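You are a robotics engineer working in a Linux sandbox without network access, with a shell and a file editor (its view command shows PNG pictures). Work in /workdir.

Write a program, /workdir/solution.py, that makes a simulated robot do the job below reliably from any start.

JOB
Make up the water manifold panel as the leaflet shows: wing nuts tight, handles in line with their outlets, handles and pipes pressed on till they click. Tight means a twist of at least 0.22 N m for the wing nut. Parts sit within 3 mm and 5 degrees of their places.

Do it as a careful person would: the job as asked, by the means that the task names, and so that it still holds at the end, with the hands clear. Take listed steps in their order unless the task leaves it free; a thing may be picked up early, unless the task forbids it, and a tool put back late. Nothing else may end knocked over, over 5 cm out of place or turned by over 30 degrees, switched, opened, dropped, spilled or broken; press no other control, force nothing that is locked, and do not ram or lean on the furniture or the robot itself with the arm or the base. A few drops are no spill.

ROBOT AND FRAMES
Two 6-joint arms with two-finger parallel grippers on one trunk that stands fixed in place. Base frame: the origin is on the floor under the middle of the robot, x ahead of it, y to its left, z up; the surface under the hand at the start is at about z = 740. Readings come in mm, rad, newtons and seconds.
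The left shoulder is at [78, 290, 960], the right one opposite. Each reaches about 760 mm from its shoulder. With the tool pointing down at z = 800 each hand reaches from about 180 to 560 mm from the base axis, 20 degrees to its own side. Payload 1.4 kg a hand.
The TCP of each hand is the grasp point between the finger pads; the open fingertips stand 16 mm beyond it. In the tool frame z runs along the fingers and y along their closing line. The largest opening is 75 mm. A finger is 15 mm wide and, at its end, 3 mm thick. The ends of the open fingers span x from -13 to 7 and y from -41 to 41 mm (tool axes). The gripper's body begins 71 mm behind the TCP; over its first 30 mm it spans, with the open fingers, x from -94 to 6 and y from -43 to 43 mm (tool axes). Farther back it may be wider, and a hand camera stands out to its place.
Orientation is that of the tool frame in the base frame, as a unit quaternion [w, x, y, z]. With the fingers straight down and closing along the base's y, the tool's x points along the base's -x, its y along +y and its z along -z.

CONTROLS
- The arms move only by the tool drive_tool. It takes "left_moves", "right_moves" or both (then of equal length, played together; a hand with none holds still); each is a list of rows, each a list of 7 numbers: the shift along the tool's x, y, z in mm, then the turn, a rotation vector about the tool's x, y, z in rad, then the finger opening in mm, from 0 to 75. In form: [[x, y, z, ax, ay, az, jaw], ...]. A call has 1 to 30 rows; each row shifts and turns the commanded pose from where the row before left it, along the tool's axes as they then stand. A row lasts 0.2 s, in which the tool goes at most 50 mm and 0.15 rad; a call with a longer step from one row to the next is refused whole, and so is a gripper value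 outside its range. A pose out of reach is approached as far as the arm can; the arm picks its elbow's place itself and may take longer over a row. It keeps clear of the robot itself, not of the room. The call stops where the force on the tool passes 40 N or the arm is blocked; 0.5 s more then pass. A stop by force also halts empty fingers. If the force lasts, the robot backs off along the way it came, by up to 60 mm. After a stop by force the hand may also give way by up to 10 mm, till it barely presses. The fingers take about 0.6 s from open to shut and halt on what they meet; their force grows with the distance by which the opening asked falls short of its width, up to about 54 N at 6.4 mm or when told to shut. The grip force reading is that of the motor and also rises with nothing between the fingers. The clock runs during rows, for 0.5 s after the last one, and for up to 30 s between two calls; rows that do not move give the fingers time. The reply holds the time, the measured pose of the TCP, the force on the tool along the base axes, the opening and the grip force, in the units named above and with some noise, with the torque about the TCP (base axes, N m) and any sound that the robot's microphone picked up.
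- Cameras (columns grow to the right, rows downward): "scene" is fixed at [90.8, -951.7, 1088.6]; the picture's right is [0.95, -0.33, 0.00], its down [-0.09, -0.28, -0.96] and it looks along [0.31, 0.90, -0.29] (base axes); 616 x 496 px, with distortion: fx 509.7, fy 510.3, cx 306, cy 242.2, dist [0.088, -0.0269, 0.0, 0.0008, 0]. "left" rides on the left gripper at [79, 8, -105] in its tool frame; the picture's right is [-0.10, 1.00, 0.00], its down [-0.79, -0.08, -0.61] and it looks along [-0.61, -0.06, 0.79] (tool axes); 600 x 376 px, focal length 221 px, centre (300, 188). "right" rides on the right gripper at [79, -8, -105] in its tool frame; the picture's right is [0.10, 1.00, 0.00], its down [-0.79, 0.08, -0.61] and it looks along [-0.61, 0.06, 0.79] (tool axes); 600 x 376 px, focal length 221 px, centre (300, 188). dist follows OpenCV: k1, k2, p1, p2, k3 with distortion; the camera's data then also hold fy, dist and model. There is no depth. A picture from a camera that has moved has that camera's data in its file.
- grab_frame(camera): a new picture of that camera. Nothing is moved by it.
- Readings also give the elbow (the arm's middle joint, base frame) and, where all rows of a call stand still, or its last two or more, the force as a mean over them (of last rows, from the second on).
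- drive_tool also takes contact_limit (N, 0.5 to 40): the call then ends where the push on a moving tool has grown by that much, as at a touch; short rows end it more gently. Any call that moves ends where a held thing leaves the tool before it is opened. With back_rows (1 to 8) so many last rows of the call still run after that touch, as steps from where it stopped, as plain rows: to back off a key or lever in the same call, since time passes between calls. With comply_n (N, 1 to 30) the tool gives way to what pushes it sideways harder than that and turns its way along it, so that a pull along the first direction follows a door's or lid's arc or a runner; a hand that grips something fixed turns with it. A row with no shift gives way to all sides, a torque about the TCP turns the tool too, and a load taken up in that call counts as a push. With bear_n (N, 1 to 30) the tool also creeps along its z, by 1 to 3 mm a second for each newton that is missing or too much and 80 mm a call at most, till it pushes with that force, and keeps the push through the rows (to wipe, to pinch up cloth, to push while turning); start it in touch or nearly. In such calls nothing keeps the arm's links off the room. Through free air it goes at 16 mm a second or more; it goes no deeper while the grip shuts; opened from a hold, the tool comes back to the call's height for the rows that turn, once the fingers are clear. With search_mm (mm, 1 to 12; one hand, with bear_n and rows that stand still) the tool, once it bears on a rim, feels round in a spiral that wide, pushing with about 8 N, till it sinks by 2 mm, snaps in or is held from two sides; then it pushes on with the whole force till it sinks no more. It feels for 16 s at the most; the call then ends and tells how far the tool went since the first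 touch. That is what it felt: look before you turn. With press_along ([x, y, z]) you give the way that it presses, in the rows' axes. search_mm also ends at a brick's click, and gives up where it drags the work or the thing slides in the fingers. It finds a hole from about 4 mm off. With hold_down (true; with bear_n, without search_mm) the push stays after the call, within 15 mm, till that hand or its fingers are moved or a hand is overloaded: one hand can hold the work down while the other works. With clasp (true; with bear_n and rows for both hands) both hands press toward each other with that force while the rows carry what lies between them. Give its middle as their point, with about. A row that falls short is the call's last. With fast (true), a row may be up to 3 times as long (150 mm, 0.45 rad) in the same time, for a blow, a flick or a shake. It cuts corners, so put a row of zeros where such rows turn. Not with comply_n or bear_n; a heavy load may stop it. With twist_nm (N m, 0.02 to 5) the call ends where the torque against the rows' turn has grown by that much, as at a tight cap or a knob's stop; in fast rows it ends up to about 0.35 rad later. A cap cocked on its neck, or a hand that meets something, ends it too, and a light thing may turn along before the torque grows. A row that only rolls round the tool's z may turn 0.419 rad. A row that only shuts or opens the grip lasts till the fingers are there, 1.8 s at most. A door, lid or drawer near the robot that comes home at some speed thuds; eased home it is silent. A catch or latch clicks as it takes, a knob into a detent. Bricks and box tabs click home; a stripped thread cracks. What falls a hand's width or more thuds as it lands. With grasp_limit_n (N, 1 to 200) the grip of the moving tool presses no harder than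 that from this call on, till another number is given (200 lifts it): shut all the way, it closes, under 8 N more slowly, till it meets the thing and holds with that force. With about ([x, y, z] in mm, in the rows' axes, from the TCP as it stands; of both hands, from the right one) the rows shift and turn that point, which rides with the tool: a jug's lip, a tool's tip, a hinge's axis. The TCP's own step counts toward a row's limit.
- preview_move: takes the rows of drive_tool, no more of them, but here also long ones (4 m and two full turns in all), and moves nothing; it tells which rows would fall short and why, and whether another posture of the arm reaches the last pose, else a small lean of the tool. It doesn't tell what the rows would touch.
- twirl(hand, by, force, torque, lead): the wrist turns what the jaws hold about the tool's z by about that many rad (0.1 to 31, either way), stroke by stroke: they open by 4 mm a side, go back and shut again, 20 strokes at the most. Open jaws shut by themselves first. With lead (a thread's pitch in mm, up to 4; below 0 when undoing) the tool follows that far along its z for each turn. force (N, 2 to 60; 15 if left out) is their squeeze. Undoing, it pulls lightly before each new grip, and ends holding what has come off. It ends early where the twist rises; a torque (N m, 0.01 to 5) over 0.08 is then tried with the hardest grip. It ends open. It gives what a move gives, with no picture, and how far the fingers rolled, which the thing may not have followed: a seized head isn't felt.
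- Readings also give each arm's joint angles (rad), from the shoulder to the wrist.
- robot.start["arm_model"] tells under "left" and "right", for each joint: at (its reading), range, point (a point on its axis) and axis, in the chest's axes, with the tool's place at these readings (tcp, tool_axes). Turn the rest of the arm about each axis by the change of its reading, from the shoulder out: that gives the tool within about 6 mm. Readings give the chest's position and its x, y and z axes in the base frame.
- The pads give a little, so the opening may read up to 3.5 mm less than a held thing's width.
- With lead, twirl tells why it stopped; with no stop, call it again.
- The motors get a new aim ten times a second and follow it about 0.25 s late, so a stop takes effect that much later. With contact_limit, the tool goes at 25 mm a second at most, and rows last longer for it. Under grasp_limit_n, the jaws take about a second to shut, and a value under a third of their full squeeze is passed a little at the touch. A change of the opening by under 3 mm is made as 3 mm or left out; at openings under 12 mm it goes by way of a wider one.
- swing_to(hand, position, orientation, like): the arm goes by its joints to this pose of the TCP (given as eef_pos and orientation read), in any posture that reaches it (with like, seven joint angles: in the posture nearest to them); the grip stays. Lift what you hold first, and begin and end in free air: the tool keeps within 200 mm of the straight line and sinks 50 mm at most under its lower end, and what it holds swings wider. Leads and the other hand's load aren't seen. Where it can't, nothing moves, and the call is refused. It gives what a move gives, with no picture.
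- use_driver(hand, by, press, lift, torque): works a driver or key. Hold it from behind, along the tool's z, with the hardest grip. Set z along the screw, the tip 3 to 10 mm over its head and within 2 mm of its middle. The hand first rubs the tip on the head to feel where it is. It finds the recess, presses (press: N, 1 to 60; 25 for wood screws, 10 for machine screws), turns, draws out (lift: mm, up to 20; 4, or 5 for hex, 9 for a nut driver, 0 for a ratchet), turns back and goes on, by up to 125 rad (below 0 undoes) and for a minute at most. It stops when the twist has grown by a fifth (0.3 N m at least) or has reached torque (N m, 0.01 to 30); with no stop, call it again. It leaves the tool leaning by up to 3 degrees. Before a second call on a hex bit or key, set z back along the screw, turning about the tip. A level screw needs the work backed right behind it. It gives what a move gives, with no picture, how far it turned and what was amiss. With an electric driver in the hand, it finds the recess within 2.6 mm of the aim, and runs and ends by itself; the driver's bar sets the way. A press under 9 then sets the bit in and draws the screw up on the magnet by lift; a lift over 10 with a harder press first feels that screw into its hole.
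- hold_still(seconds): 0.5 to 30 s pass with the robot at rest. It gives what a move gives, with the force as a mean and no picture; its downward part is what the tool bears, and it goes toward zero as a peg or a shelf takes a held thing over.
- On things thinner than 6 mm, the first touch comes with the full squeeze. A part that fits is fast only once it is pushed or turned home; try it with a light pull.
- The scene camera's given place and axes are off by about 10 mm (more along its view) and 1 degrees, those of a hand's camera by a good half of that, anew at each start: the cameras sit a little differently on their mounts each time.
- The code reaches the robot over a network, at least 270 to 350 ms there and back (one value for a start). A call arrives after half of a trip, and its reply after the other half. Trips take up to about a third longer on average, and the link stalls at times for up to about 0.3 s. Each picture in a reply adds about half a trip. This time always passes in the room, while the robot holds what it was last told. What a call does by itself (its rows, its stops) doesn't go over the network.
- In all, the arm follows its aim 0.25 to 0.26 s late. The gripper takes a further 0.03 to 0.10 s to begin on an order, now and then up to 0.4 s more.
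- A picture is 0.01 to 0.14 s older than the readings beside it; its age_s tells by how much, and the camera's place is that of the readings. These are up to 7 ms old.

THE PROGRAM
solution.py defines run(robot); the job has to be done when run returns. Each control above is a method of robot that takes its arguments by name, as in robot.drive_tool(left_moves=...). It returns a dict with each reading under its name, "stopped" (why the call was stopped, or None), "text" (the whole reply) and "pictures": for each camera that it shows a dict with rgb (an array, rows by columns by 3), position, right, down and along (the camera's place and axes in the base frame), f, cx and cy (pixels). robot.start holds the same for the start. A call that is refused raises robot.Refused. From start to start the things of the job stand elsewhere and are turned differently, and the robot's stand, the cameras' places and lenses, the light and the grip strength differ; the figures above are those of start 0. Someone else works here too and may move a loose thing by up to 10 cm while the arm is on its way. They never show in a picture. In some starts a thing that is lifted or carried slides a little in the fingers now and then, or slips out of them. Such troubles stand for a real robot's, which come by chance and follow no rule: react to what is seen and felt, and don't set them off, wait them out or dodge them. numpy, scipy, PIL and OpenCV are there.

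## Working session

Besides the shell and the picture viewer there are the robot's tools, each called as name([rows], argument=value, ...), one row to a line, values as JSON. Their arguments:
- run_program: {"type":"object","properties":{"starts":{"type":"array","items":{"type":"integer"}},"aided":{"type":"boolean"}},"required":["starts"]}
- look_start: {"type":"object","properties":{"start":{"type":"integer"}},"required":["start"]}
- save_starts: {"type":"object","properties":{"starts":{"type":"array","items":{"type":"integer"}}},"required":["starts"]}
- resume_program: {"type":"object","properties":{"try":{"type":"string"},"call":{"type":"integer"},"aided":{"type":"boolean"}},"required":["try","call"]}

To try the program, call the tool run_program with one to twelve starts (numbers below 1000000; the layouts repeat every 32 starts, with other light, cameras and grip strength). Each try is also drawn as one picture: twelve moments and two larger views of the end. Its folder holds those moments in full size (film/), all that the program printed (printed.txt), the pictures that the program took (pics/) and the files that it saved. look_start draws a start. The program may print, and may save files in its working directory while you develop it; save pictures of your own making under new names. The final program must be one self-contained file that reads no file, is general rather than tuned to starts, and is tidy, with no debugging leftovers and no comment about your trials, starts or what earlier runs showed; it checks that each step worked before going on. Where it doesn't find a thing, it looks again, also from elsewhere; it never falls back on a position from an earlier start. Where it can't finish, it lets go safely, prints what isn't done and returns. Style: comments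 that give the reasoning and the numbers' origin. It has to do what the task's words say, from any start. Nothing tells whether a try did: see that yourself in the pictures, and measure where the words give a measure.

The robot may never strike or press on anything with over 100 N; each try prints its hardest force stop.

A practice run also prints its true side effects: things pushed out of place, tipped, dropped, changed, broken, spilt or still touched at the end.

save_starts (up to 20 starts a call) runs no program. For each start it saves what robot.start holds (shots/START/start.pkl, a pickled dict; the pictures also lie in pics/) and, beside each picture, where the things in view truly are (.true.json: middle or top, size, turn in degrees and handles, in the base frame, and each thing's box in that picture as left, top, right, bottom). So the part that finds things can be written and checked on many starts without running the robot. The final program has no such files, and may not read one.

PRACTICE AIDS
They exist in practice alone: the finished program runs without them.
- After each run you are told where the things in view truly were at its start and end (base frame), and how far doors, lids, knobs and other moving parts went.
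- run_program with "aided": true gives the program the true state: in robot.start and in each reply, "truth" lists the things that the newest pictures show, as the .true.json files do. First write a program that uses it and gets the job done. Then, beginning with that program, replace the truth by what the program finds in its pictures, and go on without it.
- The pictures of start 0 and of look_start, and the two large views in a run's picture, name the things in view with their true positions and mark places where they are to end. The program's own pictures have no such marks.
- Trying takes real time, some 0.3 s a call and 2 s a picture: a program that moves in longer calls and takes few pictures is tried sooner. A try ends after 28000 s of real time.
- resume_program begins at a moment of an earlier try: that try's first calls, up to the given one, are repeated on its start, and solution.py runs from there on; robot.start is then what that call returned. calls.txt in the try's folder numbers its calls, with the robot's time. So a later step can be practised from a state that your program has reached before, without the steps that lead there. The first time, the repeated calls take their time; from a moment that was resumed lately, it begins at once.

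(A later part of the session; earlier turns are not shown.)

```bash
cd /workdir; cat src/hands.py
```

```text
# ---------------------------------------------------------------- handling

class Hands(Lookout):
    """Takes parts up, turns them by setting them down, and offers them to their seats."""

    def stops(self, part):
        """The poses in which a part can be set down: in each way that it can lie, turned in steps of 30 degrees,
        on a free spot handy for each arm and one that both reach. For want of room, where it lay at first."""
        relief = self.relief(but=[part])
        level = (abs(relief.height - self.tray.T[2, 3]) < 3).astype('u1')
        p = carry(self.tray.T, np.mgrid[-150:151:10, -380:381:10, 0:1].reshape(3, -1).T)
        free = cv2.distanceTransform(level, cv2.DIST_L2, 3).ravel()[relief.cells(p)] - part.shape.radius
        if free.max() < 3:
            return (self.tray.T @ (inv(self.tray.T) @ part.T if part.home is None else part.home))[None]
        far = np.array([np.linalg.norm((p - arm.chain.point[0])[:, :2], axis=1) for arm in self.arms])
        spots = []
        for awkward in (*abs(far - 360), far.max(0) - 400):   # 360 mm out, the hand can lean every way
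            spot = p[(awkward / 100 + 20 / free.clip(0.01)).argmin()]
            if all(np.linalg.norm(spot - other) > 40 for other in spots):
                spots.append(spot)
        turns = spin(UP, np.radians(range(0, 360, 30)))
        return np.array([pose(turn, spot) @ rest for spot in spots for rest in part.kind.rests for turn in turns])

    def route(self, part, goals, rise, extra=0):
        """Plans the part's way to one of these poses, from which the hand must be able to rise so far."""
        def goal_costs(arm, relief, T, opening):
            costs = pose_costs(arm, relief, T, opening, rise) + np.reshape(extra, (-1, 1, 1))
            # The part may sit a few degrees off in the fingers, and the camera aims it best from above.
            ok = costs < NEVER
            sight = unit(T[ok, :3, :3] @ arm.lens[:3, 3])
            costs[ok] += 35 * (0.18 - arm.room(T[ok])).clip(0) + 4 * (0.6 - sight[:, 2]).clip(0)
            return costs

        reliefs = {arm: self.relief(arm.other.parked, [part]) for arm in self.arms}
        options = {arm: picks(arm, self.relief(arm.other.parked), reliefs[arm], part) for arm in self.arms}
        route = Route(part, options, reliefs, goals, goal_costs, self.stops(part))
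        if route.cost >= NEVER:   # the first time it gets a closer look, and the others go first
            part.misses, part.baulks = 2, part.baulks + 1
            if part.baulks > 1:
                self.shove(part)
            raise Trouble('I find no way to grip the %s and put it in place' % part.name)
        return route

    def shove(self, part):
        """Pushes a part that can't be gripped where it lies toward more room, if there is a way to."""
        brink = [Ghost(brink_shape(), np.eye(4), self.tray)]
        plans = [(*shoves(arm, *(self.relief(arm.other.parked, but, brink) for but in ([], [part]))), arm) for arm in self.arms]
        cost, T, shift, arm = min(plans, key=lambda plan: plan[0])
        if cost < NEVER / 2:
            start, arm.jaw = inv(self.tray.T) @ T, 0.0
            self.park(arm.other)
            arm.go(backed(T, 35), self.relief(arm.other.column))
            for back, shake in (17, 3), (0, 2):
                self.look(arm)
                arm.settle(backed(self.tray.T @ start, back), shake)
            arm.follow([moved(self.tray.T @ start, shift * share) for share in np.linspace(0, 1, 13)[1:]], contact_limit=18)
            arm.relax()
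            arm.line(backed(moved(arm.T, -3 * unit(shift)), 35), 9, 3)
            part.lay(moved(part.T, 0.7 * shift), self.tray, 0.2, 0.02, 5, 0.5)
            part.misses = 2

    def roomy(self, T, part, width):
        """The opening that keeps the fingers best clear of a part and of its neighbours, with nothing else between them."""
        relief, openings = self.relief(), np.minimum(width + np.arange(6, 25, 2), 75)
        slack = np.min([relief.slack(np.array([backed(T, way)] * len(openings)), openings) for way in (0, 7, 14, 25)], 0)
        swept = np.minimum.accumulate(self.relief(but=[part]).slack(np.array([T] * len(openings)), openings))
        return openings[(np.minimum(slack, swept).clip(None, 2) - abs(openings - width - 16) / 100).argmax()]

    def expect(self, thing, view):
        share = view.share(thing)
        if share is not None and share < self.LOST:
            thing.misses = 2
            raise Trouble('the %s is not where I thought' % thing.name)
        return view

    def take(self, route):
        part, arm, planned = route.part, route.arm, route.part.T
        width = part.kind.width[route.way]
        self.park(arm.other)
        arm.jaw = self.roomy(part.T @ route.pick, part, width)
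        arm.go(backed(part.T @ route.pick, 35), self.relief(arm.other.column))
        part.loosen(part.doubt(0.02, 0.01, 0.7, 0.3))
        for back, approach, shake in (17, arm.settle, 3), (0, arm.line_up, 2):
            self.expect(part, self.look(arm, part))
            if np.dot(apart(part.T, planned), (1, part.shape.radius)) > 8:
                raise Trouble('the %s lies otherwise than I planned for' % part.name)
            approach(backed(part.T @ route.pick, back), shake)
        # The jaws centre the part and square a long one to their pads; a small one they square in part only.
        off, askew = inv(arm.T) @ part.T @ route.grip, 0.5 * part.kind.small
        step = np.r_[rotvec(off[:3, :3]), off[:3, 3]] * [askew, 1, askew, 1, 0, 1]
        arm.grip(0)
        part.way, part.width = route.way, width
        part.home = inv(self.tray.T) @ part.T if part.home is None else part.home
        if not -4 < arm.opening - width < 2:   # the pads give by up to 3.5 mm
            self.misgripped(arm, part)
            raise Trouble('the grip on the %s reads %.1f mm' % (part.name, arm.opening))
        A, part.baulks = adjoint(route.hold), 0
        doubt = np.r_[[0.015 if part.kind.small else 0.025] * 3, 0.7, 0.4, 0.7] + abs(step) * [1, 0, 1, 0, 0, 0]
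        part.put(arm.T @ nudge(step) @ inv(route.hold), A @ np.diag(doubt ** 2) @ A.T, arm)
        part.loosen(part.doubt(0.06, 0, 0, 0))   # the finger that comes first may turn it where it lies
        arm.hold(part)
        arm.line(moved(arm.T, 34 * UP), 8, 2)   # the pipes stand 20 mm deep in their blocks
        self.expect(part, self.look(arm))

    def misgripped(self, arm, part):
        """A part that has turned in the fingers near the bench's edge is kept, to be let go over the mat."""
        part.misses, part.baulks = 2, part.baulks + 1
        part.kind.distrust(part.way)
        alone = self.relief(but=[part]).slack(moved(arm.T, 3 * UP)[None], arm.opening)[0] > 1   # nothing else is between them
        if part.exposed and alone and arm.opening > 1:
            part.put(part.T, part.doubt(0.3, 0.3, 3, 3), arm)
            part.width = arm.opening + 2
            arm.hold(part)

    def over(self, arm, place, height):
        """The tool's pose that has the held part so high over a place."""
        T = moved(place @ inv(arm.held.local), height * UP)
        if arm.room(T) < -0.03:
            raise Trouble('the %s has turned in the fingers too far to be put in place' % arm.held.name)
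        return T

    def let_go(self, arm, place, carrier, *doubt):
        """Opens, backs off and looks how the part has come to lie; it should be about at that place."""
        part = arm.held
        arm.relax()
        part.lay(place, carrier, *doubt)
        arm.hold(None)
        arm.grip(self.roomy(arm.T, part, part.width))
        arm.loosen(1)
        arm.line(backed(arm.T, 35), 9, 3)
        self.expect(part, self.look(arm, part))

    def set_down(self, arm, target, settled):
        """Puts the held part down; both poses are in the tray's axes."""
        arm.go(self.over(arm, self.tray.T @ target, 22), self.relief(arm.other.column))
        self.expect(arm.held, self.look(arm))
        arm.settle(self.over(arm, self.tray.T @ target, 0), 1.7)
        self.let_go(arm, self.tray.T @ settled, self.tray, 0.1, 0.02, 2.5, 0.5)

    def bring(self, part, seats, rise):
        """Gets the part into a hand that can put it on one of these seats; returns that arm and seat."""
        for part.stops in range(7):
            self.review(part)
            route = self.route(part, self.panel.T @ np.array(seats), rise)
            stop = inv(self.tray.T) @ [route.target, route.settled]
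            self.take(route)
            if route.goal is not None:
                return route.arm, seats[route.goal]
            self.set_down(route.arm, *stop)
        raise Trouble('the %s does not stay as I set it down' % part.name)

    def miss(self, part, seat):
        """How far a part is from its seat: its shift in the panel's axes, its tilt and its turn in degrees."""
        off = inv(self.panel.T @ seat) @ part.T
        turn = np.degrees([np.arccos(min(off[2, 2], 1)), np.arctan2(off[1, 0], off[0, 0])])
        return seat[:3, :3] @ off[:3, 3], *turn

    def offer(self, arm, seat, mouth):
        """Holds the part in line with its seat, 5 mm over the height at which they would first touch."""
        arm.go(self.over(arm, self.panel.T @ seat, mouth + 24), self.relief(arm.other.column))
        self.expect(self.panel, self.expect(arm.held, self.look(arm)))
        arm.settle(self.over(arm, self.panel.T @ seat, mouth + 11))
        self.expect(arm.held, self.look(arm))
        for _ in range(3):
            arm.line_up(self.over(arm, self.panel.T @ seat, mouth + 5))
            self.expect(arm.held, self.look(arm))
            shift, tilt, turn = self.miss(arm.held, seat)
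            if np.linalg.norm(shift[:2]) < 1.5 and max(tilt, abs(turn)) < 2:
                break
        if self.relief().slack(self.over(arm, self.panel.T @ seat, 3)[None], arm.opening)[0] < -0.2:
            raise Trouble('the %s has turned in the fingers, which leaves them no room' % arm.held.name)

    def lower(self, arm, local, place, goal, step, most, shake):
        """Lowers a frame that rides with the tool till it is so high over a place, or a click comes; tells whether it got there.

        Each time that it stalls, it is pushed by a step harder, up to the most, in N."""
        def height():
            return (arm.T @ local - place)[2, 3]

        push, advance = 0, 7
        limit = 39 if arm.held is None else 35   # at 40 N the robot backs off, and would take a held part along
        while height() > goal and 'snap' not in arm.sounds:
            wanted = max(height() - advance, goal - 2)
            arm.bear(push)
            arm.settle(moved(place @ inv(local), wanted * UP), shake)
            if height() - wanted > 0.4 * advance:
                spare = min(most - push, limit - arm.force)
                if spare < 2:
                    break
                push += min(step, spare)
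            advance = 1.5 if push else 4
        return height() <= goal

    def enter(self, arm, seat, mouth, depth):
        """Lowers the part with a light tremor till a picture shows it sunk so deep past the mouth.

        Where it stays on the rim it is lifted, looked at, and tried a little to another side."""
        part, arm.sounds = arm.held, ''
        for peck in range(12):
            place = moved(self.panel.T @ seat, spin(UP, 2.4 * peck) @ X * 0.65 * np.sqrt(max(peck - 1, 0)))
            if peck:
                arm.line_up(self.over(arm, place, mouth + 4))
            sunk = self.lower(arm, part.local, place, mouth - depth, 3, 6, 1.6)
            lowest = arm.T
            arm.relax()
            if 'snap' in arm.sounds:
                return
            if sunk:   # or the hand has sunk alone, as the part gave way in the fingers
                arm.loosen(1)
                self.expect(part, self.look(arm))
                shift, tilt, _ = self.miss(part, seat)
                if np.linalg.norm(shift[:2]) < 5 and mouth - shift[2] > depth - 1.5 and tilt < 12:   # beside it would be 8 mm
                    return
            arm.settle(self.over(arm, self.panel.T @ seat, mouth + 6), 1.6)
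            arm.loosen(1)
            self.expect(part, self.look(arm))
            # A picture tells least well how far off a small thing is; the height of the rim on which it stood tells that.
            sight, excess = unit(part.middle - arm.camera[:3, 3]), (lowest @ part.local - place)[2, 3] - mouth
            if not sunk and part.shape.radius < 60 and sight[2] < -0.4:
                part.local = inv(arm.T) @ moved(part.T, 0.75 * (excess.clip(-1.2, 1.2) - excess) * sight / sight[2])
        raise Trouble('the %s does not go onto its seat' % part.name)

    def recover(self):
        """Gets the hands clear and empty after a step has gone wrong."""
        for arm in self.arms:
            part = arm.held
            if part is not None and arm.opening < 0.6 * part.width - 2:
                arm.hold(None)
                part.kind.distrust(part.way)
                part.lay(moved(part.T, (self.relief().top(part.middle) + 8 - part.middle[2]) * UP), self.tray, 0.1, 0.1, 2, 2)
                part.misses = 2
            arm.relax()
            arm.loosen(2)
            if arm.clearance(arm.T[None], self.relief())[0] < arm.CLEAR:
                if arm.held is None and arm.jaw == 0:
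                    arm.grip(arm.opening + 12)
                arm.line(backed(arm.T, 35) if arm.held is None else moved(arm.T, 35 * UP), 8, 3)
        if self.surveyed and self.panel.misses >= 2:
            self.find_panel_again()
        for arm in self.arms:
            if arm.held is not None:
                self.put_away(arm)

    def put_away(self, arm):
        """Sets the held part down on a free spot or where it lay, feeling for the touch, as I may be wrong about how it is held."""
        part, relief = arm.held, self.relief(arm.other.column)
        places = (np.array([*self.stops(part), self.tray.T @ part.home])[:, None] @ part.kind.same).reshape(-1, 4, 4)
        T = eased(places, inv(part.local), part.kind) @ inv(part.local)
        last_resort = np.arange(len(T)) >= len(T) - len(part.kind.same)
        best = (pose_costs(arm, relief, T, part.width + 10, 32) + 9 * last_resort).argmin()
        arm.go(moved(T[best], 32 * UP), relief)
        arm.settle(moved(T[best], 20 * UP))
        arm.line(moved(T[best], -2 * UP), 3, contact_limit=7)
        with suppress(Trouble):
            self.let_go(arm, places[best], self.tray, 0.1, 0.05, 2.5, 1)
        part.misses = 2
```

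```bash
cd /workdir; cat src/job.py
```

```text
# ---------------------------------------------------------------- the job

def seat_at(x, y, z):
    return pose(None, [x, y, z])


class Job(Hands):
    """The leaflet's steps. A part counts as fitted, and gets its seat, only once a picture shows it there."""
    SIDE = {RED: 1, BLUE: -1}   # each manifold's outlets rest on the strip of its colour
    THREAD_Z = 58               # a nut slips this low over the stud's plain tip, by the pictures
    SNUG_Z = BAR_Z + 12.8       # and meets the bar here
    NUT_CLEAR = 50              # the opening that leaves 6 mm beside the wings' tips
    TWIST = 0.58                # N m as read: the job's 0.22, up to 0.15 of the wrist's friction, and 0.2 to be sure

    def free(self, seats, part):
        """Those of the seats on which no other part of its kind is."""
        taken = [carry(inv(self.panel.T), other.middle[None])[0] for other in self.parts
                 if other.kind is part.kind and other is not part and other.local is not None]
        return [seat for seat in seats if all(np.linalg.norm((seat[:3, 3] - p)[:2]) > 15 for p in taken)]

    def check(self, part, seat, shift, height, tilt, turn):
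        """Demands that the part lies within these limits of its seat; a doubt is settled from two more sides."""
        for last in False, True:
            off, *angles = self.miss(part, seat)
            if np.linalg.norm(off[:2]) < shift and abs(off[2]) < height and (np.abs(angles) < (tilt, turn)).all() and not part.misses:
                part.seat = seat
                return
            if not last:
                part.loosen(part.doubt(0.03, 0.03, 1, 1))
                self.inspect(part.middle, 30 + part.shape.radius / 2, watch=part)
        raise Trouble('the %s is not right on its seat' % part.name)

    def set_aside(self, part):
        places = self.stops(part)
        route = self.route(part, moved(places, 0.5 * UP), 30, 3 * (places[:, 2, 2] < 0.9))
        stop = inv(self.tray.T) @ [route.target, route.settled]
        self.take(route)
        self.set_down(route.arm, *stop)

    def clear_way(self):
        """Moves small parts aside that lie on the panel, or so near it that they would be hard to reach once it is built up."""
        built = [Ghost(self.manifolds[colour][0].shape, seat_at(side * SEAT_X, 0, SEAT_Z), self.panel) for colour, side in self.SIDE.items()]
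        built += [Ghost(self.nuts[0].shape, seat_at(0, y, self.THREAD_Z), self.panel) for y in (STUD_Y, -STUD_Y)]
        manifolds = self.manifolds[RED] + self.manifolds[BLUE]

        def pick_cost(part, but=(), more=()):
            return min(cost for arm in self.arms for cost, _ in picks(
                arm, self.relief(arm.other.parked, but, more), self.relief(arm.other.parked, [part, *but], more), part))

        for part in self.loose():
            outside = (abs(carry(inv(self.panel.T), part.middle[None])[0, :2]) - [130, 135]).max()
            if part not in manifolds and outside < 80:
                self.review(part)
                now = pick_cost(part)
                if now < NEVER and (outside < 0 or pick_cost(part, manifolds, built) > min(now + 3, 6)):
                    self.set_aside(part)

    def fit_manifold(self, part):
        self.clear_way()
        # 8 mm over its seat the round body is still 2 mm clear of the saddles' posts.
        arm, seat = self.bring(part, [seat_at(self.SIDE[part.colour] * SEAT_X, 0, SEAT_Z)], 40)
        self.offer(arm, seat, 8)
        self.enter(arm, seat, 8, 6.8)
        self.let_go(arm, self.panel.T @ seat, self.panel, 0.01, 0.015, 1, 1)
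        self.check(part, seat, 2.3, 1.2, 1.8, 2)

    def fit_bar(self, part):
        mouth = STUD_TOP - BAR_Z
        arm, seat = self.bring(part, self.free([seat_at(0, y, BAR_Z) for y in (STUD_Y, -STUD_Y)], part), mouth + 24)
        self.offer(arm, seat, mouth)
        self.enter(arm, seat, mouth, 7.5)
        # Its hole has 1 mm of play. It keeps inward till it is below the fence's top, 7.5 mm
        # up, then outward to pass the manifolds' collars, which stand 3.9 mm above the seat.
        for height, outward in (4.5, -1.5), (-1.5, 2.5):
            place = self.panel.T @ moved(seat, outward * np.sign(seat[1, 3]) * Y)
            arm.settle(self.over(arm, place, height), 1.3)
        self.let_go(arm, self.panel.T @ seat, self.panel, 0.02, 0.04, 0.7, 1.2)
        self.check(part, seat, 2, 1.3, 2.3, 4)

    def start_nut(self, part):
        mouth = STUD_TOP - self.THREAD_Z
        studs = self.free([seat_at(0, y, self.THREAD_Z) for y in (STUD_Y, -STUD_Y)], part)
        arm, seat = self.bring(part, [stud @ pose(spin(Z, a)) for stud in studs for a in np.radians(range(0, 180, 15))], mouth + 24)
        self.offer(arm, seat, mouth)
        self.enter(arm, seat, mouth, 4.3)
        self.let_go(arm, self.panel.T @ seat, self.panel, 0.15, 0.03, 0.5, 1.2)
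        self.check(part, seat, 2, 4, 10, 180)

    def on_stud(self, nut, turn=0):
        """The nut's pose, set true on its stud and turned clockwise so far along the thread of 1 mm pitch."""
        L = inv(self.panel.T) @ nut.T
        return self.panel.T @ pose(spin(Z, np.arctan2(L[1, 0], L[0, 0]) - turn), [*nut.seat[:2, 3], L[2, 3] - turn / 2 / np.pi])

    def to_go(self, nut):
        return (inv(self.panel.T) @ nut.T)[2, 3] - self.SNUG_Z

    def watch_nut(self, arm, nut):
        self.expect(nut, self.look(arm, nut, (0.3, 0.02, 0.5, 1), (0, 0.6, -0.6, 1.2, -1.2, 1.6)))

    def plan_stroke(self, nut, snug):
        """The arm, the grip and the turns of the longest stroke about the stud, leaning if it is far."""
        turns, kind, plans = np.arange(25) * 0.135, nut.kind, []
        T = np.array([self.on_stud(nut, turn) for turn in turns])[:, None, None] @ kind.grips
        for arm in self.arms:
            costs = pose_costs(arm, self.relief(arm.other.parked, [nut]), T, self.NUT_CLEAR, 20).reshape(len(turns), -1)
            able = np.cumprod(costs < NEVER, 0)
            count = able.sum(0)
            worth = turns[1] * count - 0.3 * (costs * able).sum(0) / count.clip(1) - 0.1 * np.repeat(kind.depth - 8, len(kind.same))
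            # Under a strong twist the pads slip off the wings' tips, while on the hub the wings catch them.
            worth -= 0.6 * snug * np.repeat(kind.by_tips, len(kind.same)) + 0.3 * (arm is not self.nearest(nut.middle))
            worth -= NEVER * (count < 4)
            k = worth.argmax()
            plans.append((worth[k], arm, k // len(kind.same), kind.grips.reshape(-1, 4, 4)[k], turns[1:count[k]]))
        worth, *plan = max(plans, key=lambda plan: plan[0])
        if worth < -NEVER / 2:
            raise Trouble('no hand can turn the wing nut')
        return plan

    def stroke(self, nut, snug):
        """Turns the nut by one stroke; tells whether the twist ended it.

        The robot's stop only notices a twist that grows, so near the end I turn by 0.3 rad
        or so at a time, which adds about 0.15 N m, and read the twist myself."""
        for _ in range(3):   # the nut may have lagged behind the last stroke
            arm, way, grip, turns = self.plan_stroke(nut, snug)
            planned = self.on_stud(nut)
            self.park(arm.other)
            arm.jaw = self.NUT_CLEAR
            arm.go(backed(planned @ grip, 20), self.relief(arm.other.column))
            self.watch_nut(arm, nut)
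            if apart(self.on_stud(nut), planned)[1] < 0.2:
                break
        else:
            raise Trouble('I am not sure how the wing nut stands')
        arm.settle(self.on_stud(nut) @ grip, 2.5)
        arm.grip(0)
        if not -4 < arm.opening - nut.kind.width[way] < 2:
            raise Trouble('the grip on the wing nut reads %.1f mm' % arm.opening)
        start, hold = arm.T, inv(self.on_stud(nut)) @ arm.T
        curve, twist, stopped = [self.on_stud(nut, turn) @ hold for turn in turns], 0, None
        while curve and twist < self.TWIST and not stopped:
            count = len(curve) if not snug else 3 if twist < 0.3 else 2
            stopped, curve = arm.follow(curve[:count], twist_nm=self.TWIST if snug else 0.45), curve[count:]
            twist = arm.reply[arm.hand + '_ft_torque'][2]
        stalled = twist >= self.TWIST or 'torque' in str(stopped)
        turned = (0.5 - rotvec(arm.T[:3, :3] @ start[:3, :3].T)[2]) % (2 * np.pi) - 0.5
        nut.lay(self.on_stud(nut, turned), self.panel, 0.1, 0.01, 0.3, 0.4)
        self.panel.loosen(spread(Z, 0.004, 0, 0.7, 0))
        for part in self.bars + self.manifolds[RED] + self.manifolds[BLUE]:   # they shift within their play till they are clamped
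            part.loosen(part.doubt(0.004, 0, 0.6, 0))
        arm.relax()
        arm.grip(self.NUT_CLEAR)
        arm.loosen(1)
        arm.line(backed(arm.T, 28), 9, 3 if stalled else 1)
        if stalled:
            self.watch_nut(arm, nut)
        return stalled

    def tighten(self, nut):
        """It is tight when it bears the full twist and lies on the bar."""
        for _ in range(45):
            if nut.stalls == 3:   # each further one would add to the strain on the thread
                raise Trouble('the wing nut jams above the bar')
            snug = nut.stalls > 0 or self.to_go(nut) < 1.8   # a stroke goes 0.5 mm, and I see its height to about 1
            nut.stalls = nut.stalls + 1 if self.stroke(nut, snug) else 0
            if snug and nut.stalls and self.to_go(nut) < 0.5 + nut.stalls:
                nut.tight = True
                return
        raise Trouble('the wing nut does not get tight')

    def fit_nut(self, nut):
        if nut.seat is not None and nut.misses >= 2:
            seat, nut.seat = nut.seat, None
            self.locate(nut)
            self.check(nut, seat, 2, 8, 10, 180)
        if nut.seat is None:
            self.start_nut(nut)
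        self.tighten(nut)

    def start_on(self, part, x, z, mouth):
        """Sets a part loosely on a branch of the manifold of its colour."""
        manifold, = self.manifolds[part.colour]
        x0, y0 = (inv(self.panel.T) @ manifold.T)[:2, 3]   # it has a millimetre or two of play in its saddles
        seats = [seat_at(x0 + self.SIDE[part.colour] * x, y0 + y, SEAT_Z + z) for y in BRANCHES]
        arm, seat = self.bring(part, self.free(seats, part), mouth + 24)
        self.offer(arm, seat, mouth)
        self.enter(arm, seat, mouth, 3.5)
        return arm, seat

    def press(self, arm, local, place, depth):
        """Pushes straight down, by so many mm at most; tells whether it clicked."""
        with suppress(Trouble):   # a stop by force only ends the push
            self.lower(arm, local, place, -depth, 7, 45, 0)
        self.panel.loosen(spread(Z, 0.004, 0, 0.7, 0))
        return 'snap' in arm.sounds

    def press_home(self, arm, seat):
        """Presses the held part on till it clicks. Then it is fast: a pull would take the panel along."""
        part = arm.held
        part.presses += 1
        if self.press(arm, part.local, self.panel.T @ seat, 8):
            part.seat = seat
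        self.let_go(arm, self.panel.T @ seat, self.panel, 0.08, 0.015, 0.5, 1.2)
        # The pads slide at about 25 N, and a click may take more. A handle is gripped anew first, as a bare push may turn it.
        if part.seat is None and (part.presses > 1 or not part.kind.small):
            self.press_on_top(part, seat)
        if part.seat is None:
            raise Trouble('the %s has not clicked' % part.name)

    def press_on_top(self, part, seat):
        """Pushes a part that stands loose on its seat with the lowest point of the shut fingers, on the middle of its top."""
        R = tool(*DICE.uniform([-np.pi, 0, -np.pi], [np.pi, 1.3, np.pi], (5000, 3)).T)
        tips = np.outer(1 - 4.5 * (6 * R[:, 2, 0]).clip(-1, 1), X) + FINGER[0, 0] * Z   # their end is 9 mm wide
        T = poses(R, carry(part.T, part.shape.corners.max(0)[None] * Z) - np.einsum('nij,nj->ni', R, tips))
        costs = np.array([pose_costs(arm, self.relief(arm.other.parked), moved(T, 6 * UP), 0, 25) +
                          pose_costs(arm, self.relief(arm.other.parked, [part]), moved(T, -4 * UP), 0, 25) for arm in self.arms])
        costs += 6 * R[:, 2, 0].clip(0) * part.kind.small   # on the fingers' sloping edge a handle rolls away
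        if costs.min() >= NEVER:
            return
        arm, T = self.arms[costs.min(1).argmin()], T[costs.min(0).argmin()]
        local, arm.sounds = inv(T) @ part.T, ''
        self.park(arm.other)
        arm.go(moved(T, 25 * UP), self.relief(arm.other.column))
        arm.grip(0)
        part.lay(self.panel.T @ moved(seat, self.miss(part, seat)[0]), self.panel, 0.05, 0.01, 0.5, 0.8)
        view = self.expect(part, self.look(arm, part))
        if part.kind.small and (abs(self.miss(part, seat)[2]) > 2.5 or (view.share(part) or 0) < self.SURE):
            raise Trouble('the %s has turned out of line' % part.name)
        arm.line_up(moved(part.T @ inv(local), 5 * UP))
        if self.press(arm, local, part.T, 13):   # the tips sink some way into a pipe's mouth
            part.seat = seat
        arm.relax()
        arm.loosen(1)
        arm.line(moved(arm.T, 30 * UP), 9, 3)
        self.expect(part, self.look(arm, part))

    def fit_handle(self, part):
        """Once clicked it can't be turned, so it is pressed only when it is seen in line."""
        stem = STEM_X, STEM_FOOT, STEM_TOP - STEM_FOOT
        arm, seat = self.start_on(part, *stem)
        if lean_of(arm.T) > 0.8 and 'snap' not in arm.sounds:   # the stem keeps it upright for a steeper grip
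            self.let_go(arm, self.panel.T @ moved(seat, 2 * UP), self.panel, 0.15, 0.03, 0.7, 1.5)
            arm, seat = self.start_on(part, *stem)
        for _ in range(5):
            shift, _, turn = self.miss(part, seat)
            if abs(turn) < 1.4 or 'snap' in arm.sounds:
                return self.press_home(arm, seat)
            arm.settle(self.over(arm, self.panel.T @ seat, shift[2]), 1.6)
            arm.loosen(1)
            self.expect(part, self.look(arm))
        raise Trouble('the %s does not come into line' % part.name)

    def fit_pipe(self, part):
        self.press_home(*self.start_on(part, SOCKET_X, SOCKET_TOP - SOCKET_DEPTH, SOCKET_DEPTH))

    def to_do(self):
        """The first of the leaflet's steps that is not done, and the parts that it still lacks."""
        if not self.surveyed:
            return lambda _: self.survey(), [self.tray]
        far, near = (RED, BLUE) if self.panel.T[0, 0] > 0 else (BLUE, RED)   # in this order, so as not to reach over
        steps = ((self.fit_manifold, self.manifolds[far] + self.manifolds[near]), (self.fit_bar, self.bars), (self.fit_nut, self.nuts),
                 (self.fit_handle, self.handles[far] + self.handles[near]), (self.fit_pipe, self.pipes[far] + self.pipes[near]))
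        for step, parts in steps:
            parts = [part for part in parts if part.seat is None or part in self.nuts and not part.tight]
            if parts:
                return step, parts
        return None, []

    def attempt(self, step, *args):
        """Tells whether the step worked; it begins by clearing up if the one before did not."""
        try:
            if self.troubled:
                self.recover()
            step(*args)
            self.troubled = False
        except (Trouble, self.robot.Refused) as trouble:
            print('Trouble:', trouble)
            self.troubled = True
        return not self.troubled

    def build(self):
        """Works till all is done, or till the parts of a step have given trouble 15 times each."""
        troubles = Counter()
        while True:
            step, parts = self.to_do()
            part = min(parts, key=lambda part: troubles[part], default=None)   # taking another first may free it
            if part is None or troubles[part] >= 15:
                break
            if not self.attempt(step, part):
                troubles[part] += 3 if part.local is None else 1   # to search the whole bench in vain counts more
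        for _ in range(4):
            if all(self.attempt(self.park, arm) for arm in self.arms):
                break


def run(robot):
    job = Job(robot)
    job.build()
    undone = Counter(part.name + ' not fitted' for part in job.parts if part.seat is None)
    undone += Counter('wing nut not tight' for nut in job.nuts if not nut.tight)
    print('Not done: ' + ', '.join('%d x %s' % (n, what) for what, n in undone.items()) if undone else 'The panel is made up.')
```

```bash
cd /workdir; cat tools/tr.sh; cat tools/summ.py | head -60; python3 tools/summ.py 029_start19 | cut -c1-220 | head -60
```

```text
#!/bin/sh
# tr.sh run from to [width] [grep -v pattern]
awk -v a=$2 -v b=$3 '{n=substr($1,2)+0} n>=a&&n<=b' /workdir/runs/$1/trace.txt | grep -v "${5:-zzzz}" | sed 's/^\[\([0-9]*\) [0-9]*s\] */\1 /; s/  */ /g; s/true-est/te/' | cut -c1-${4:-150}
import glob,re,sys
for d in sorted(glob.glob('runs/%s*'%sys.argv[1])):
    print(d); cur=None
    def out():
        if cur and cur['route']: print(' ',cur['n'],cur['name'],'|'.join(cur['route']),'downs',cur['down'],'push',cur['push'],*cur['end'],'%ds'%(t-cur['t']))
    for l in open(d+'/trace.txt'):
        m=re.match(r'\[(\d+) (\d+)s\] (.*)',l)
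        if not m: continue
        n,t,s=int(m[1]),int(m[2]),m[3]
        if s.startswith('STEP'): out(); cur=dict(n=n,t=t,name=''.join(w[:3] for w in s.split()[2:]),route=[],down=0,push='',end=[])
        elif s.startswith('ROUTE'):
            r=re.search(r'tilt (\d+) cost (\S+) (\w)\w+ w (\d+)\S+ d (\d+)\S* lean \[ *(\S+)\. +(\S+)\.\]',s); cur['route'].append('t%s c%s %s w%s d%s %s>%s'%r.groups())
        elif s.startswith(' down') and ' t' in s: cur['down']+=1
        elif s.startswith(' press'):
            r=re.search(r'push (\S+) F \[(.*)\]',s); F=eval(r[2]); cur['push']='%s/F%.0f,%.0f'%(r[1],F[2],(F[0]**2+F[1]**2)**.5)
        elif s.startswith(('HOME','SEEN')): cur['end'].append(re.sub(r'.*(y\S+) (?:true-est.*yaw (\S+) .*|true\?)',r'\1(\2)',s)[:14])
        elif s.startswith('PRINT') and cur: cur['end'].append(s[6:70])
    out()
runs/029_start19
  72 hotman t0 c2.2 r w30 d8 14>14 downs 4 push  104s
  109 colman t1 c1.2 l w20 d8 9>10 downs 2 push  61s
  134 clabar t179 c2.4 r w1 d11 1>0 downs 8 push  96s
  165 clabar t179 c2.3 l w1 d11 1>0 downs 4 push  165s
  229 winnut t0 c1.3 l w37 d8 10>10 downs 2 push  762s
  454 winnut t90 c15.5 r w37 d10 11>10 downs 0 push  Trouble: the wing nut slipped out of the fingers 37s
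  469 winnut t90 c8.3 r w37 d10 30>60 downs 8 push  Trouble: the wing nut is not where I thought 212s
  571 winnut t88 c8.1 r w37 d10 28>60 downs 2 push  693s
  768 redhan t87 c22.6 r w4 d12 7>7|t87 c9.3 r w4 d10 27>42|t0 c2.0 r w1 d10 20>20 downs 2 push 28/F27,2 201s
  835 redhan t1 c5.4 r w1 d10 20>20 downs 2 push 14/F15,6 78s
  864 redhan t0 c10.0 r w4 d7 0>0|t1 c5.0 r w1 d10 30>30 downs 3 push 21/F22,2 131s
  911 bluhan t1 c0.8 l w1 d7 1>0 downs 1 push 21/F22,2 93s
  941 bluhan t1 c1.1 l w1 d7 1>0 downs 2 push 28/F26,3 107s
  974 bluhan t3 c5.2 l w4 d12 7>10 downs 2 push 28/F27,3 125s
  1014 redpip t0 c3.6 r w1 d0 30>30 downs 2 push 28/F22,3 115s
  1050 redpip t0 c5.2 r w1 d0 40>40 downs 2 push 34/F23,3 135s
  1087 redpip t0 c5.6 r w1 d9 40>40 downs 0 push  Trouble: the red pipe lies otherwise than I planned for 6s
  1090 blupip t1 c1.1 l w1 d0 1>0 downs 2 push 21/F21,2 130s
  1126 blupip t0 c1.4 l w1 d0 0>0 downs 2 push 14/F15,1 125s
  1165 blupip t0 c2.3 l w1 d0 20>20 downs 4 push 14/F14,2 191s
  1226 redpip t2 c5.8 r w1 d9 42>40 downs 3 push 34/F22,6 135s
```

```bash
cd /workdir; cat src/arm.py
```

```text
# ---------------------------------------------------------------- moving

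class Trouble(Exception):
    """A step did not work; the message says how."""


class Slipped(Trouble):
    """What the hand held is gone."""


def tool(azimuth, lean, roll=0):
    """The fingers lean from straight down toward the azimuth, and the hand is rolled about them."""
    return spin(UP, azimuth) @ spin([0, -1, 0], lean) @ spin(UP, roll) @ DOWN


def poses(R, p):
    T = np.zeros(np.broadcast_shapes(R.shape[:-2], np.shape(p)[:-1]) + (4, 4))
    T[..., :3, :3], T[..., :3, 3], T[..., 3, 3] = R, p, 1
    return T


def moved(T, shift):
    return poses(T[..., :3, :3], T[..., :3, 3] + shift)


def backed(T, way):
    return moved(T, -way * T[..., :3, 2])


def apart(A, B):
    """The distance and the angle between two poses."""
    return np.linalg.norm(A[:3, 3] - B[:3, 3]), np.linalg.norm(rotvec(A[:3, :3].T @ B[:3, :3]))


def blend(A, B, shares):
    v = rotvec(A[:3, :3].T @ B[:3, :3])
    return [pose(A[:3, :3] @ rot(v * t), A[:3, 3] + (B[:3, 3] - A[:3, 3]) * t) for t in shares]


def between(A, B, step, turn):
    """Poses from A to B; the last steps shrink, since a joint that stops from speed overshoots by chance."""
    distance, angle = apart(A, B)
    rows, steps = max(distance / step, angle / turn), [min(1.5 / step, 1)]
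    while sum(steps) < rows:
        steps.append(min(steps[-1] * 1.7, 1))
    return blend(A, B, np.cumsum(steps[::-1]) / sum(steps))


class Arm(Limb):
    """Poses given to it are true ones; its aim is the pose last commanded, in the readings' terms."""
    # By how much the aim may lead each joint before it turns, in rad, by the readings. The elbow's
    # sign is opposite so that, in a tremor, it takes back most of what the shoulder moves the hand.
    FRICTION = np.array([3.5, 9, -10, 12, 12, 14]) / 1000
    SOFT = np.array([3, 2.8, 2.2, 55, 47, 45]) / 1000   # rad by which each joint lags for a N m, likewise
    TREMOR = np.array([3, -2.8, 2.5, -2.1, 1.7, -1.4, 1.1, -0.9, 0])
    CLEAR = 10   # mm that a travelling hand keeps beyond its margins, as it trails and cuts corners

    def __init__(self, world, robot, hand):
        super().__init__(world, robot.start, hand)
        self.robot, self.side = robot, 1 if hand == 'left' else -1
        self.aim, self.jaw = read_pose(robot.start, hand), 75.0
        self.other, self.reply, self.sounds = None, robot.start, ''
        self.hold(None)
        self.rest = np.array([-1.05, -0.2, 1.9, 1.35, np.pi / 2, 0])   # hand down, out at its own side

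    @property
    def read(self):
        return self.chain.fk(self.q)

    @property
    def lead(self):
        return self.chain.ik(self.aim)[0] - self.q

    @property
    def column(self):
        return self.chain.point[0], self.T[:3, 3]

    @property
    def parked(self):
        return self.chain.point[0], self.chain.fk(self.rest)[:3, 3]

    @property
    def force(self):
        return np.linalg.norm(self.reply.get(self.hand + '_mean force', self.reply[self.hand + '_force']))

    def hold(self, part):
        self.held, self.trim = part, 0
        self.bear(0)

    def bear(self, push):
        """From now on the tool is to push straight down with so many N: that counts as a load below zero."""
        self.load, self._T = (self.held.kind.mass if self.held else 0) - push / 9.81, None

    def sag(self, q):
        """By how much the aim must lead each joint to bear the load."""
        p, axes, T = self._joints(q)
        point = carry(T @ self.held.local, self.held.shape.middle[None]) if self.held else T[:3, 3]
        return self.trim + self.SOFT * (np.cross(point - p, 9.81e-3 * self.load * UP) * axes).sum(1)

    def _note(self, reply):
        self.sounds += str(reply.get('heard', ''))
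        for arm in self, self.other:
            arm.reply = reply
            arm.set(arm.chain.ik(read_pose(reply, arm.hand))[0], reply[arm.hand + '_opening'])
        return reply['stopped']

    def _call(self, rows, **how):
        return self._note(self.robot.drive_tool(**{self.hand + '_moves': [[*map(float, row), self.jaw] for row in rows]}, **how))

    def take_aim(self):
        """Names the aim outright, where the tool stands: rows only add to it, and a stop leaves it unknown."""
        aim = self.chain.fk(self.q + self.sag(self.q))
        with suppress(self.robot.Refused):
            self._note(self.robot.swing_to(hand=self.hand, position=aim[:3, 3].tolist(), like=self.reply[self.hand + '_joint angles'],
                                           orientation=np.roll(Rot.from_matrix(aim[:3, :3]).as_quat(), 1).tolist()))
            self.aim = aim

    def drive(self, aims, rest=0, **how):
        """Runs through these aims and rests; returns why it was stopped, if it was."""
        rows, reached = [], [self.aim]
        for a, b in zip([self.aim, *aims], aims):   # a row may go 50 mm and 0.15 rad
            for aim in blend(a, b, np.linspace(0, 1, int(max(np.divide(apart(a, b), (49, 0.149)))) + 2)[1:]):
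                step = inv(reached[-1]) @ aim   # the robot takes a row to 0.1 mm; the next one makes up the rest
                rows.append(np.r_[step[:3, 3].round(1), rotvec(step[:3, :3]).round(4)])
                reached.append(reached[-1] @ nudge(np.roll(rows[-1], 3)))
        rows += [np.zeros(6)] * rest
        for first in range(0, len(rows), 30):
            stopped = self._call(rows[first:first + 30], **how)
            self.aim = reached[:first + 31][-1]
            if stopped:   # the arm falls back to where it was stopped, and about there lies its new aim
                self._call(np.zeros((2, 6)))
                self.aim = self.read
            if self.held is not None and self.jaw == 0 and self.opening < 0.6 * self.held.width - 2:
                raise Slipped('the %s slipped out of the fingers' % self.held.name)
            if stopped:
                return stopped

    def grip(self, opening):
        self.jaw = float(np.clip(opening, 0, 75))
        self.drive([], 2)

    def line(self, T, step=10, rest=1, **how):
        """Goes straight to a pose, keeping the lead that the aim has over the soft joints."""
        return self.drive(between(self.aim, self.chain.fk(self.reading(T) + self.lead), step, 0.1), rest, **how)

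    def follow(self, way, **how):
        """Moves along a curve from where it stands; the aim leads each joint by its friction, so that it keeps to it."""
        q = np.array([self.q] + [self.reading(T) for T in way])
        leads = 0.8 * abs(self.FRICTION) * np.tanh(np.gradient(q, axis=0) / 0.004)
        leads[0] *= 0.5
        return self.drive(self.chain.fk(q + leads), 1, **how)

    def relax(self):
        """Takes the aim back to where the tool is, so that it no longer pushes."""
        T = self.T
        self.bear(0)
        q = self.reading(T)
        if abs((self.q + self.lead - q) / self.FRICTION).max() > 1:
            self.drive(between(self.aim, self.chain.fk(q), 12, 0.1), 1)

    def settle(self, T, shake=3):
        """Goes to a pose exactly: a dying tremor of the aim leaves each joint in the middle of its friction."""
        q = self.reading(T)
        goal = self.chain.fk(q + self.sag(q))
        way = between(self.aim, goal, 6, 0.09) + [goal] * 4
        tremor = np.r_[np.zeros(max(len(way) - len(self.TREMOR), 0)), self.TREMOR.clip(-shake, shake)]
        q = self.chain.ik(np.array(way + [goal] * (len(tremor) - len(way))))[0]
        stopped = self.drive(self.chain.fk(q + np.outer(tremor, self.FRICTION)))
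        if stopped:
            raise Trouble('the %s arm was %s' % (self.hand, stopped))

    def line_up(self, T, shake=2.5):
        """Settles in free air till the joints happen to stop right, and learns how a heavy load drags on them."""
        for _ in range(4):
            self.settle(T, shake)
            self.trim += 0.6 * (self.reading(T) - self.q) * (self.load > 0)
            if np.less(apart(self.T, T), (1.3, 0.017)).all():
                break

    def headroom(self, T, relief):
        """How far the forearm and the wrist's motor, 58 mm across, stay beyond 12 mm over all that is there."""
        F = [self._base() @ F for F in self.chain.frames(self.chain.ik(inv(self._base()) @ T)[0])[2:4]]
        (elbow, joint, motor), (pitch, swing) = self.chain.point[2:5], self.chain.axis[3:5]
        outward = swing * np.sign(swing @ (motor - joint))
        forearm = carry(F[0], joint + np.outer([-0.1, 0, 0.1, 0.2, 0.35], elbow - joint))
        motor = carry(F[1], motor + np.array([(a, b, c) for a in (0, 32) for b in (-15, 15) for c in (-15, 15)]) @ [outward, pitch, np.cross(pitch, swing)])
        return np.minimum((forearm[..., 2] - relief.top(forearm, -2)).min(1) - 50, (motor[..., 2] - relief.top(motor, -1)).min(1) - 27)

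    def reaches(self, T, relief):
        """The room to the joints' limits at these poses; below 0 also where the arm comes too low,
        or where the fingers' roots, which the robot reckons as wide open, come near its stand."""
        room = self.room(T)
        roots = carry(inv(self._base()) @ T, np.array([(x, y, -62) for x in (-92, 6) for y in (-68, 68)]))
        room[(roots[..., ::2] < np.add(relief.STAND, 5)).all(2).any(1)] = -1
        near = np.nonzero(room > 0)[0]
        room[near[self.headroom(T[near], relief) < 0]] = -1
        return room

    def clearance(self, T, relief):
        """How far the arm and what it holds stay beyond their margins at each of these poses."""
        clear = (relief.gap(carry(T.astype('f4'), skin(max(self.opening, self.jaw))), 1) - SKIN_MARGIN).min(1)
        if self.held is not None:
            clear = np.minimum(clear, relief.gap(carry(T @ self.held.local, self.held.shape.points), 1).min(1) - 2)
        return np.minimum(clear, self.headroom(T, relief) + 5)

    def way_out(self, q, relief):
        """Joint angles along the straight line by which the hand gets from q into free air: back, or up with a load."""
        T, way = self.true(q), np.arange(0, 80, 3)
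        T = moved(T, np.outer(way, -T[:3, 2] if self.held is None else UP))
        clear, room = self.clearance(T, relief), self.room(T)
        able = np.cumprod((clear > min(clear[0], 3) - 1.5) & (room > min(room[0], 0.03) - 0.01))
        last = np.where(able, clear.clip(None, self.CLEAR) - way / 50, -99).argmax()
        return self.chain.ik(inv(self._base()) @ T[:last + 1])[0] - self._bend(q)

    def way_to(self, q, relief):
        """A free way to q in three legs: out, across by the joints with the shoulder raised as needed, and in.

        Returns the joint angles along it and the share of full speed at each, or None."""
        out, into = self.way_out(self.q, relief), self.way_out(q, relief)[::-1]
        t, ways = np.linspace(0, 1, 121)[:, None], []
        for lift, early in [(0, 0)] + [(lift, early) for lift in (0.06, 0.15, 0.3, 0.5) for early in (0, 0.15)]:
            along = np.clip((t - early) / (1 - 2 * early), 0, 1)
            way = out[-1] + (into[0] - out[-1]) * along
            way[:, 1] -= lift * np.sin(np.pi * np.minimum(np.minimum(t, 1 - t) * 2, 0.5))[:, 0]
            T = self._base() @ self.chain.fk(way + self._bend(self.q) * (1 - along) + self._bend(q) * along)
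            clear = self.clearance(T, relief)
            ends, gone = clear[[0, -1]], np.linalg.norm(T[:, None, :3, 3] - T[[0, -1], :3, 3], axis=2)
            if (clear > (np.minimum(ends, 3) - 1.5 + gone / 20).min(1).clip(None, 4)).all():
                spare = (clear - (ends - 1.5 + gone / 3).min(1).clip(None, self.CLEAR)).min()
                ways.append((spare - lift, way, clear))
                if spare >= 0:
                    break
        if ways:
            _, way, clear = max(ways, key=lambda way: way[0])
            pace = np.r_[[0.25] * len(out), np.interp(clear, [3, self.CLEAR + 2], [0.3, 1]), [0.25] * len(into)]
            return np.vstack([out, way, into]), pace

    def go(self, T, relief, rest=3):
        """Takes the hand through free air to a pose."""
        self.take_aim()
        q = self.reading(T)
        plan = self.way_to(q, relief)
        if plan is None:
            raise Trouble('no free way for the %s arm' % self.hand)
        way, pace = plan
        A = self.chain.fk(way)
        turns = np.arccos(np.clip((np.einsum('nij,nij->n', A[1:, :3, :3], A[:-1, :3, :3]) - 1) / 2, -1, 1))
        steps = np.r_[0, np.maximum(np.linalg.norm(np.diff(A[:, :3, 3], axis=0), axis=1) / 36, turns / 0.13)] + 1e-6
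        gone = np.cumsum(steps)   # in rows at full speed; the pace takes about three rows to change
        rows = np.cumsum(steps / (pace + 0.45 * abs(gone - gone[:, None])).min(1))
        way += self.lead + np.outer(gone / gone[-1], self.sag(q) - self.lead)
        at = np.linspace(0, rows[-1], int(rows[-1]) + 2)[1:]
        stopped = self.drive(self.chain.fk(np.array([np.interp(at, rows, joint) for joint in way.T]).T), rest)
        # Friction alone reads up to about 15 N; more than that, with the aim well ahead, is a touch.
        if self.force > 17 and abs((self.lead - self.sag(q)) / self.FRICTION).max() > 2.5:
            self.relax()
            stopped = 'it touched something'
        if stopped or apart(self.T, T)[0] > 25:
            raise Trouble('the %s arm fell short: %s' % (self.hand, stopped))

    def picture(self):
        reply = self.robot.grab_frame(camera=self.hand)
        self.sounds += str(reply.get('heard', ''))
        view = View(self, reply['pictures'][self.hand])
        self.set(view.q)
        self.age()
        return view
```

```bash
cd /workdir; sh tools/tr.sh 029_start19 454 580 190 | head -90
```

```text
454 look 104 l pan 0.71 winnut 0.80 te [ 0.4 -0.3 -0.8] yaw 83 tilt 0
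454 STROKE l w15 d11 lean 10 plan 3.11 True z 53.0 8N/0.44 7N/0.54 4N/0.42 5N/0.74
454 MARK 06
454 STEP fit_nut wing nut
454 ROUTE wing nut [ 340. -416. 762.] tilt 90 cost 15.5 right w 37.6 d 10.5 lean [11. 10.] goal None [ 417. -241. 763.] 3s
459 look 105 r winnut 0.75 te [-0.1 1.4 -1.7] yaw -77 tilt 90
460 settle r [-0.8 0.5 -0.3 0.1 0.2 -0.1] lead [-1. -1. -0. -3. -0. -2.]
461 look 106 r winnut 0.78 te [ 0. 1.3 -1.7] yaw -77 tilt 90
462 settle r [-2.3 0.6 -0.9 0.1 0.1 0. ] lead [ 1. 2. -9. 5. 0. 1.]
463 settle r [-0.8 0.4 -0.1 0.1 0.1 0.1] lead [ 1. 1. -2. -1. 2. 2.]
464 grip [-0.8 0.4 -0.1 0.1 0.1 0.1] 36.5
466 look 107 r winnut 0.91 te [ 0.7 1.7 -1.2] yaw -77 tilt 90
468 11 {} [405.5, -291.0, 796.5] F [-1.1, -0.5, 0.2] M [0.0, -0.03, -0.02] o 0.0 stopped in row 6 (right hand): the held thing left the tool; the commanded pose 
469 PRINT Trouble: the wing nut slipped out of the fingers
469 STEP fit_nut wing nut
472 look 108 r redhan 0.32 winnut 0.09 
475 look 109 r pan 0.73 winnut 0.11 
475 search wing nut [ 411. -280. 762.] -> [ 372. -272. 762.] tilt 90 0.02
475 search wing nut [ 382. -360. 761.] -> [ 383. -359. 761.] tilt 90 0.36
475 search wing nut [ 728. -290. 747.] -> [ 743. -279. 747.] tilt 90 0.23
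475 search wing nut [ 609. -342. 761.] -> [ 607. -347. 767.] tilt 43 0.35
475 search wing nut [ 516. -316. 761.] -> [ 510. -319. 771.] tilt 73 0.35
475 search wing nut [ 493. -341. 761.] -> [ 511. -322. 768.] tilt 51 0.32
478 look 110 r 
478 search wing nut [ 381. -360. 761.] -> [ 383. -357. 764.] tilt 0 0.37
478 search wing nut [ 728. -291. 747.] -> [ 741. -281. 749.] tilt 90 0.33
478 search wing nut [ 609. -342. 761.] -> [ 604. -346. 770.] tilt 51 0.33
478 search wing nut [ 520. -316. 761.] -> [ 522. -322. 769.] tilt 58 0.34
478 search wing nut [ 367. -413. 761.] -> [ 370. -416. 761.] tilt 47 0.32
481 look 111 r pan 0.59 
481 search wing nut [ 381. -360. 761.] -> [ 384. -357. 764.] tilt 0 0.38
481 search wing nut [ 728. -291. 747.] -> [ 742. -280. 748.] tilt 90 0.35
481 search wing nut [ 609. -342. 761.] -> [ 613. -351. 763.] tilt 52 0.31
481 search wing nut [ 520. -317. 761.] -> [ 520. -324. 763.] tilt 101 0.35
481 search wing nut [ 367. -413. 761.] -> [ 366. -416. 761.] tilt 53 0.32
484 look 112 r pan 0.89 
484 search wing nut [ 378. -360. 761.] -> [ 385. -367. 762.] tilt 90 0.43
484 search wing nut [ 289. -199. 747.] -> [ 285. -229. 752.] tilt 180 0.44
484 search wing nut [ 286. -239. 747.] -> [ 282. -216. 747.] tilt 90 0.28
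484 search wing nut [ 728. -290. 747.] -> [ 738. -287. 746.] tilt 90 0.27
484 search wing nut [ 445. -467. 747.] -> [ 442. -432. 749.] tilt 0 0.05
487 look 113 r pan 0.95 
487 search wing nut [ 382. -364. 761.] -> [ 384. -368. 762.] tilt 90 0.50
487 search wing nut [ 289. -199. 747.] -> [ 282. -215. 747.] tilt 90 0.33
487 search wing nut [ 286. -239. 747.] -> [ 283. -217. 748.] tilt 90 0.26
487 search wing nut [ 291. -271. 747.] -> [ 284. -261. 746.] tilt 56 0.27
487 search wing nut [ 728. -291. 747.] -> [ 739. -288. 746.] tilt 90 0.27
490 look 114 r pan 0.73 
490 search wing nut [ 382. -364. 761.] -> [ 385. -367. 761.] tilt 90 0.56
490 search wing nut [ 286. -235. 747.] -> [ 281. -228. 746.] tilt 90 0.31
490 search wing nut [362. -97. 779.] -> [368. -85. 809.] tilt 34 0.17
490 search wing nut [ 321. -334. 747.] -> [ 343. -335. 771.] tilt 90 0.46
490 search wing nut [ 445. -466. 747.] -> [ 432. -427. 751.] tilt 180 0.06
493 look 115 r pan 0.74 
496 look 116 r pan 0.80 
496 search wing nut [ 385. -367. 761.] -> [ 385. -368. 762.] tilt 90 0.61
496 ROUTE wing nut [ 385. -368. 762.] tilt 90 cost 8.3 right w 37.6 d 10.5 lean [30. 60.] goal 10 [ 440. -111. 830.] 2s
499 look 117 r winnut 0.67 te [ 0.5 1.8 -1.1] yaw -82 tilt 121
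500 settle r [-1.2 0.4 0.1 0. 0.4 -0.2] lead [ 0. 2. -4. -2. -1. -5.]
501 look 118 r winnut 0.54 te [ 0.5 1.9 -1. ] yaw -82 tilt 121
502 settle r [-1.4 0.3 -0.4 -0.1 0.3 0.2] lead [-1. 0. -2. -2. -4. 1.]
503 settle r [ 0.2 -1.4 -0.5 -0.1 -0. -0.2] lead [ 3. -1. 1. 2. -1. -1.]
504 settle r [ 0. 0.2 -0.5 -0. 0. -0.1] lead [-1. -0. -2. 3. -0. -2.]
505 grip [ 0. 0.2 -0.5 -0. 0. -0.1] 36.5
507 look 119 r winnut 0.50 te [ 0.1 3. -1.3] yaw -82 tilt 121
510 look 120 r pan 0.65 winnut 0.64 [ 1.3 0.2 29.3] t2.1 y-1.0 te [-1.6 -1.6 -0.2] yaw 58 tilt 32
511 settle r [-1.5 -1.4 -2.9 -0.5 0.4 -0.1] lead [-0. -1. -2. -9. -6. 5.]
512 look 121 r pan 0.68 winnut 0.58 [-2.1 1.3 16.9] t0.7 y0.1 te [-2.2 -1.7 0.2] yaw 59 tilt 30
513 settle r [-0.5 -1.4 -1.5 -0.1 0.5 -0.3] lead [ 2. -1. -0. -7. -3. -3.]
514 settle r [-1.5 -1.3 -2.3 -0.2 0.6 -0.3] lead [ 1. -0. -3. -7. -5. -3.]
515 settle r [-1.8 -1.3 -2.4 -0.2 0.3 -0.3] lead [ 1. 0. -8. 3. -4. -1.]
516 settle r [-1.5 -1.5 -2.3 -0.1 0.4 -0.3] lead [ 2. -0. -6. 0. -2. -2.]
517 look 122 r pan 0.74 winnut 0.63 [-1.5 0.2 11.5] t0.5 y-0.0 te [-1.7 -1.5 0.6] yaw 59 tilt 30
518 settle r [-1.5 0.3 -1.6 -0.1 0.4 -0.1] lead [-3. -0. -3. -1. -4. -3.]
519 settle r [-1.7 -0.2 -1.7 -0.1 0.4 -0.1] lead [-1. 1. -5. -2. -2. -1.]
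520 settle r [-2.3 -1.1 -3.1 -0.1 0.5 -0.2] lead [ 1. -1. -8. 1. -2. -2.]
521 settle r [-2. -0.2 -2.1 -0.1 0.4 -0.2] lead [-2. 0. -6. 1. -4. -4.]
522 look 123 r pan 0.72 winnut 0.60 [-1.4 -0.1 11.5] t0.6 y-0.2 te [-1.7 -2.2 0.7] yaw 59 tilt 30
523 down [3.8 1.1 8.8] t1.3 y0.2 push 0 F [-3.7, 0.0, 2.3] 
524 down [2.6 1.3 9.8] t1.0 y0.3 push 3 F [-1.7, 0.4, 0.7] 
525 down [ 1.2 1.7 10.2] t1.0 y0.4 push 6 F [-2.6, 0.1, 4.9] 
527 down [-0.2 0.1 13. ] t0.1 y0.1 push 0 F [-0.9, 0.1, -0.6] 
528 look 124 r pan 0.69 winnut 0.57 [ 0.4 0.8 14.1] t0.1 y-0.0 te [-2.4 -3.1 0.1] yaw 59 tilt 30
529 settle r [-1.6 -0.6 -2.5 -0.2 0.6 -0.1] lead [-1. -2. -1. -9. -2. 0.]
530 settle r [ 0. -0.9 -0.7 -0.2 0.1 -0.3] lead [ 0. 1. -1. -3. -5. -0.]
531 down [-0.2 0.7 5.9] t0.6 y0.3 push 0 F [-4.0, -1.2, 1.9] 
532 down [-0.6 1.7 4.3] t0.8 y0.2 push 0 F [-3.7, -4.6, 2.4] 
533 down [-0.5 1.1 4. ] t0.6 y0.5 push 3 F [-2.0, -1.2, 3.2] 
534 down [-0.8 1.1 3.3] t0.5 y0.5 push 6 F [-4.9, -3.4, 7.7] 
536 look 125 r pan 0.65 winnut 0.45 [-0.8 0.1 4. ] t0.5 y0.0 te [-2.2 -4.3 1.2] yaw 58 tilt 56
```

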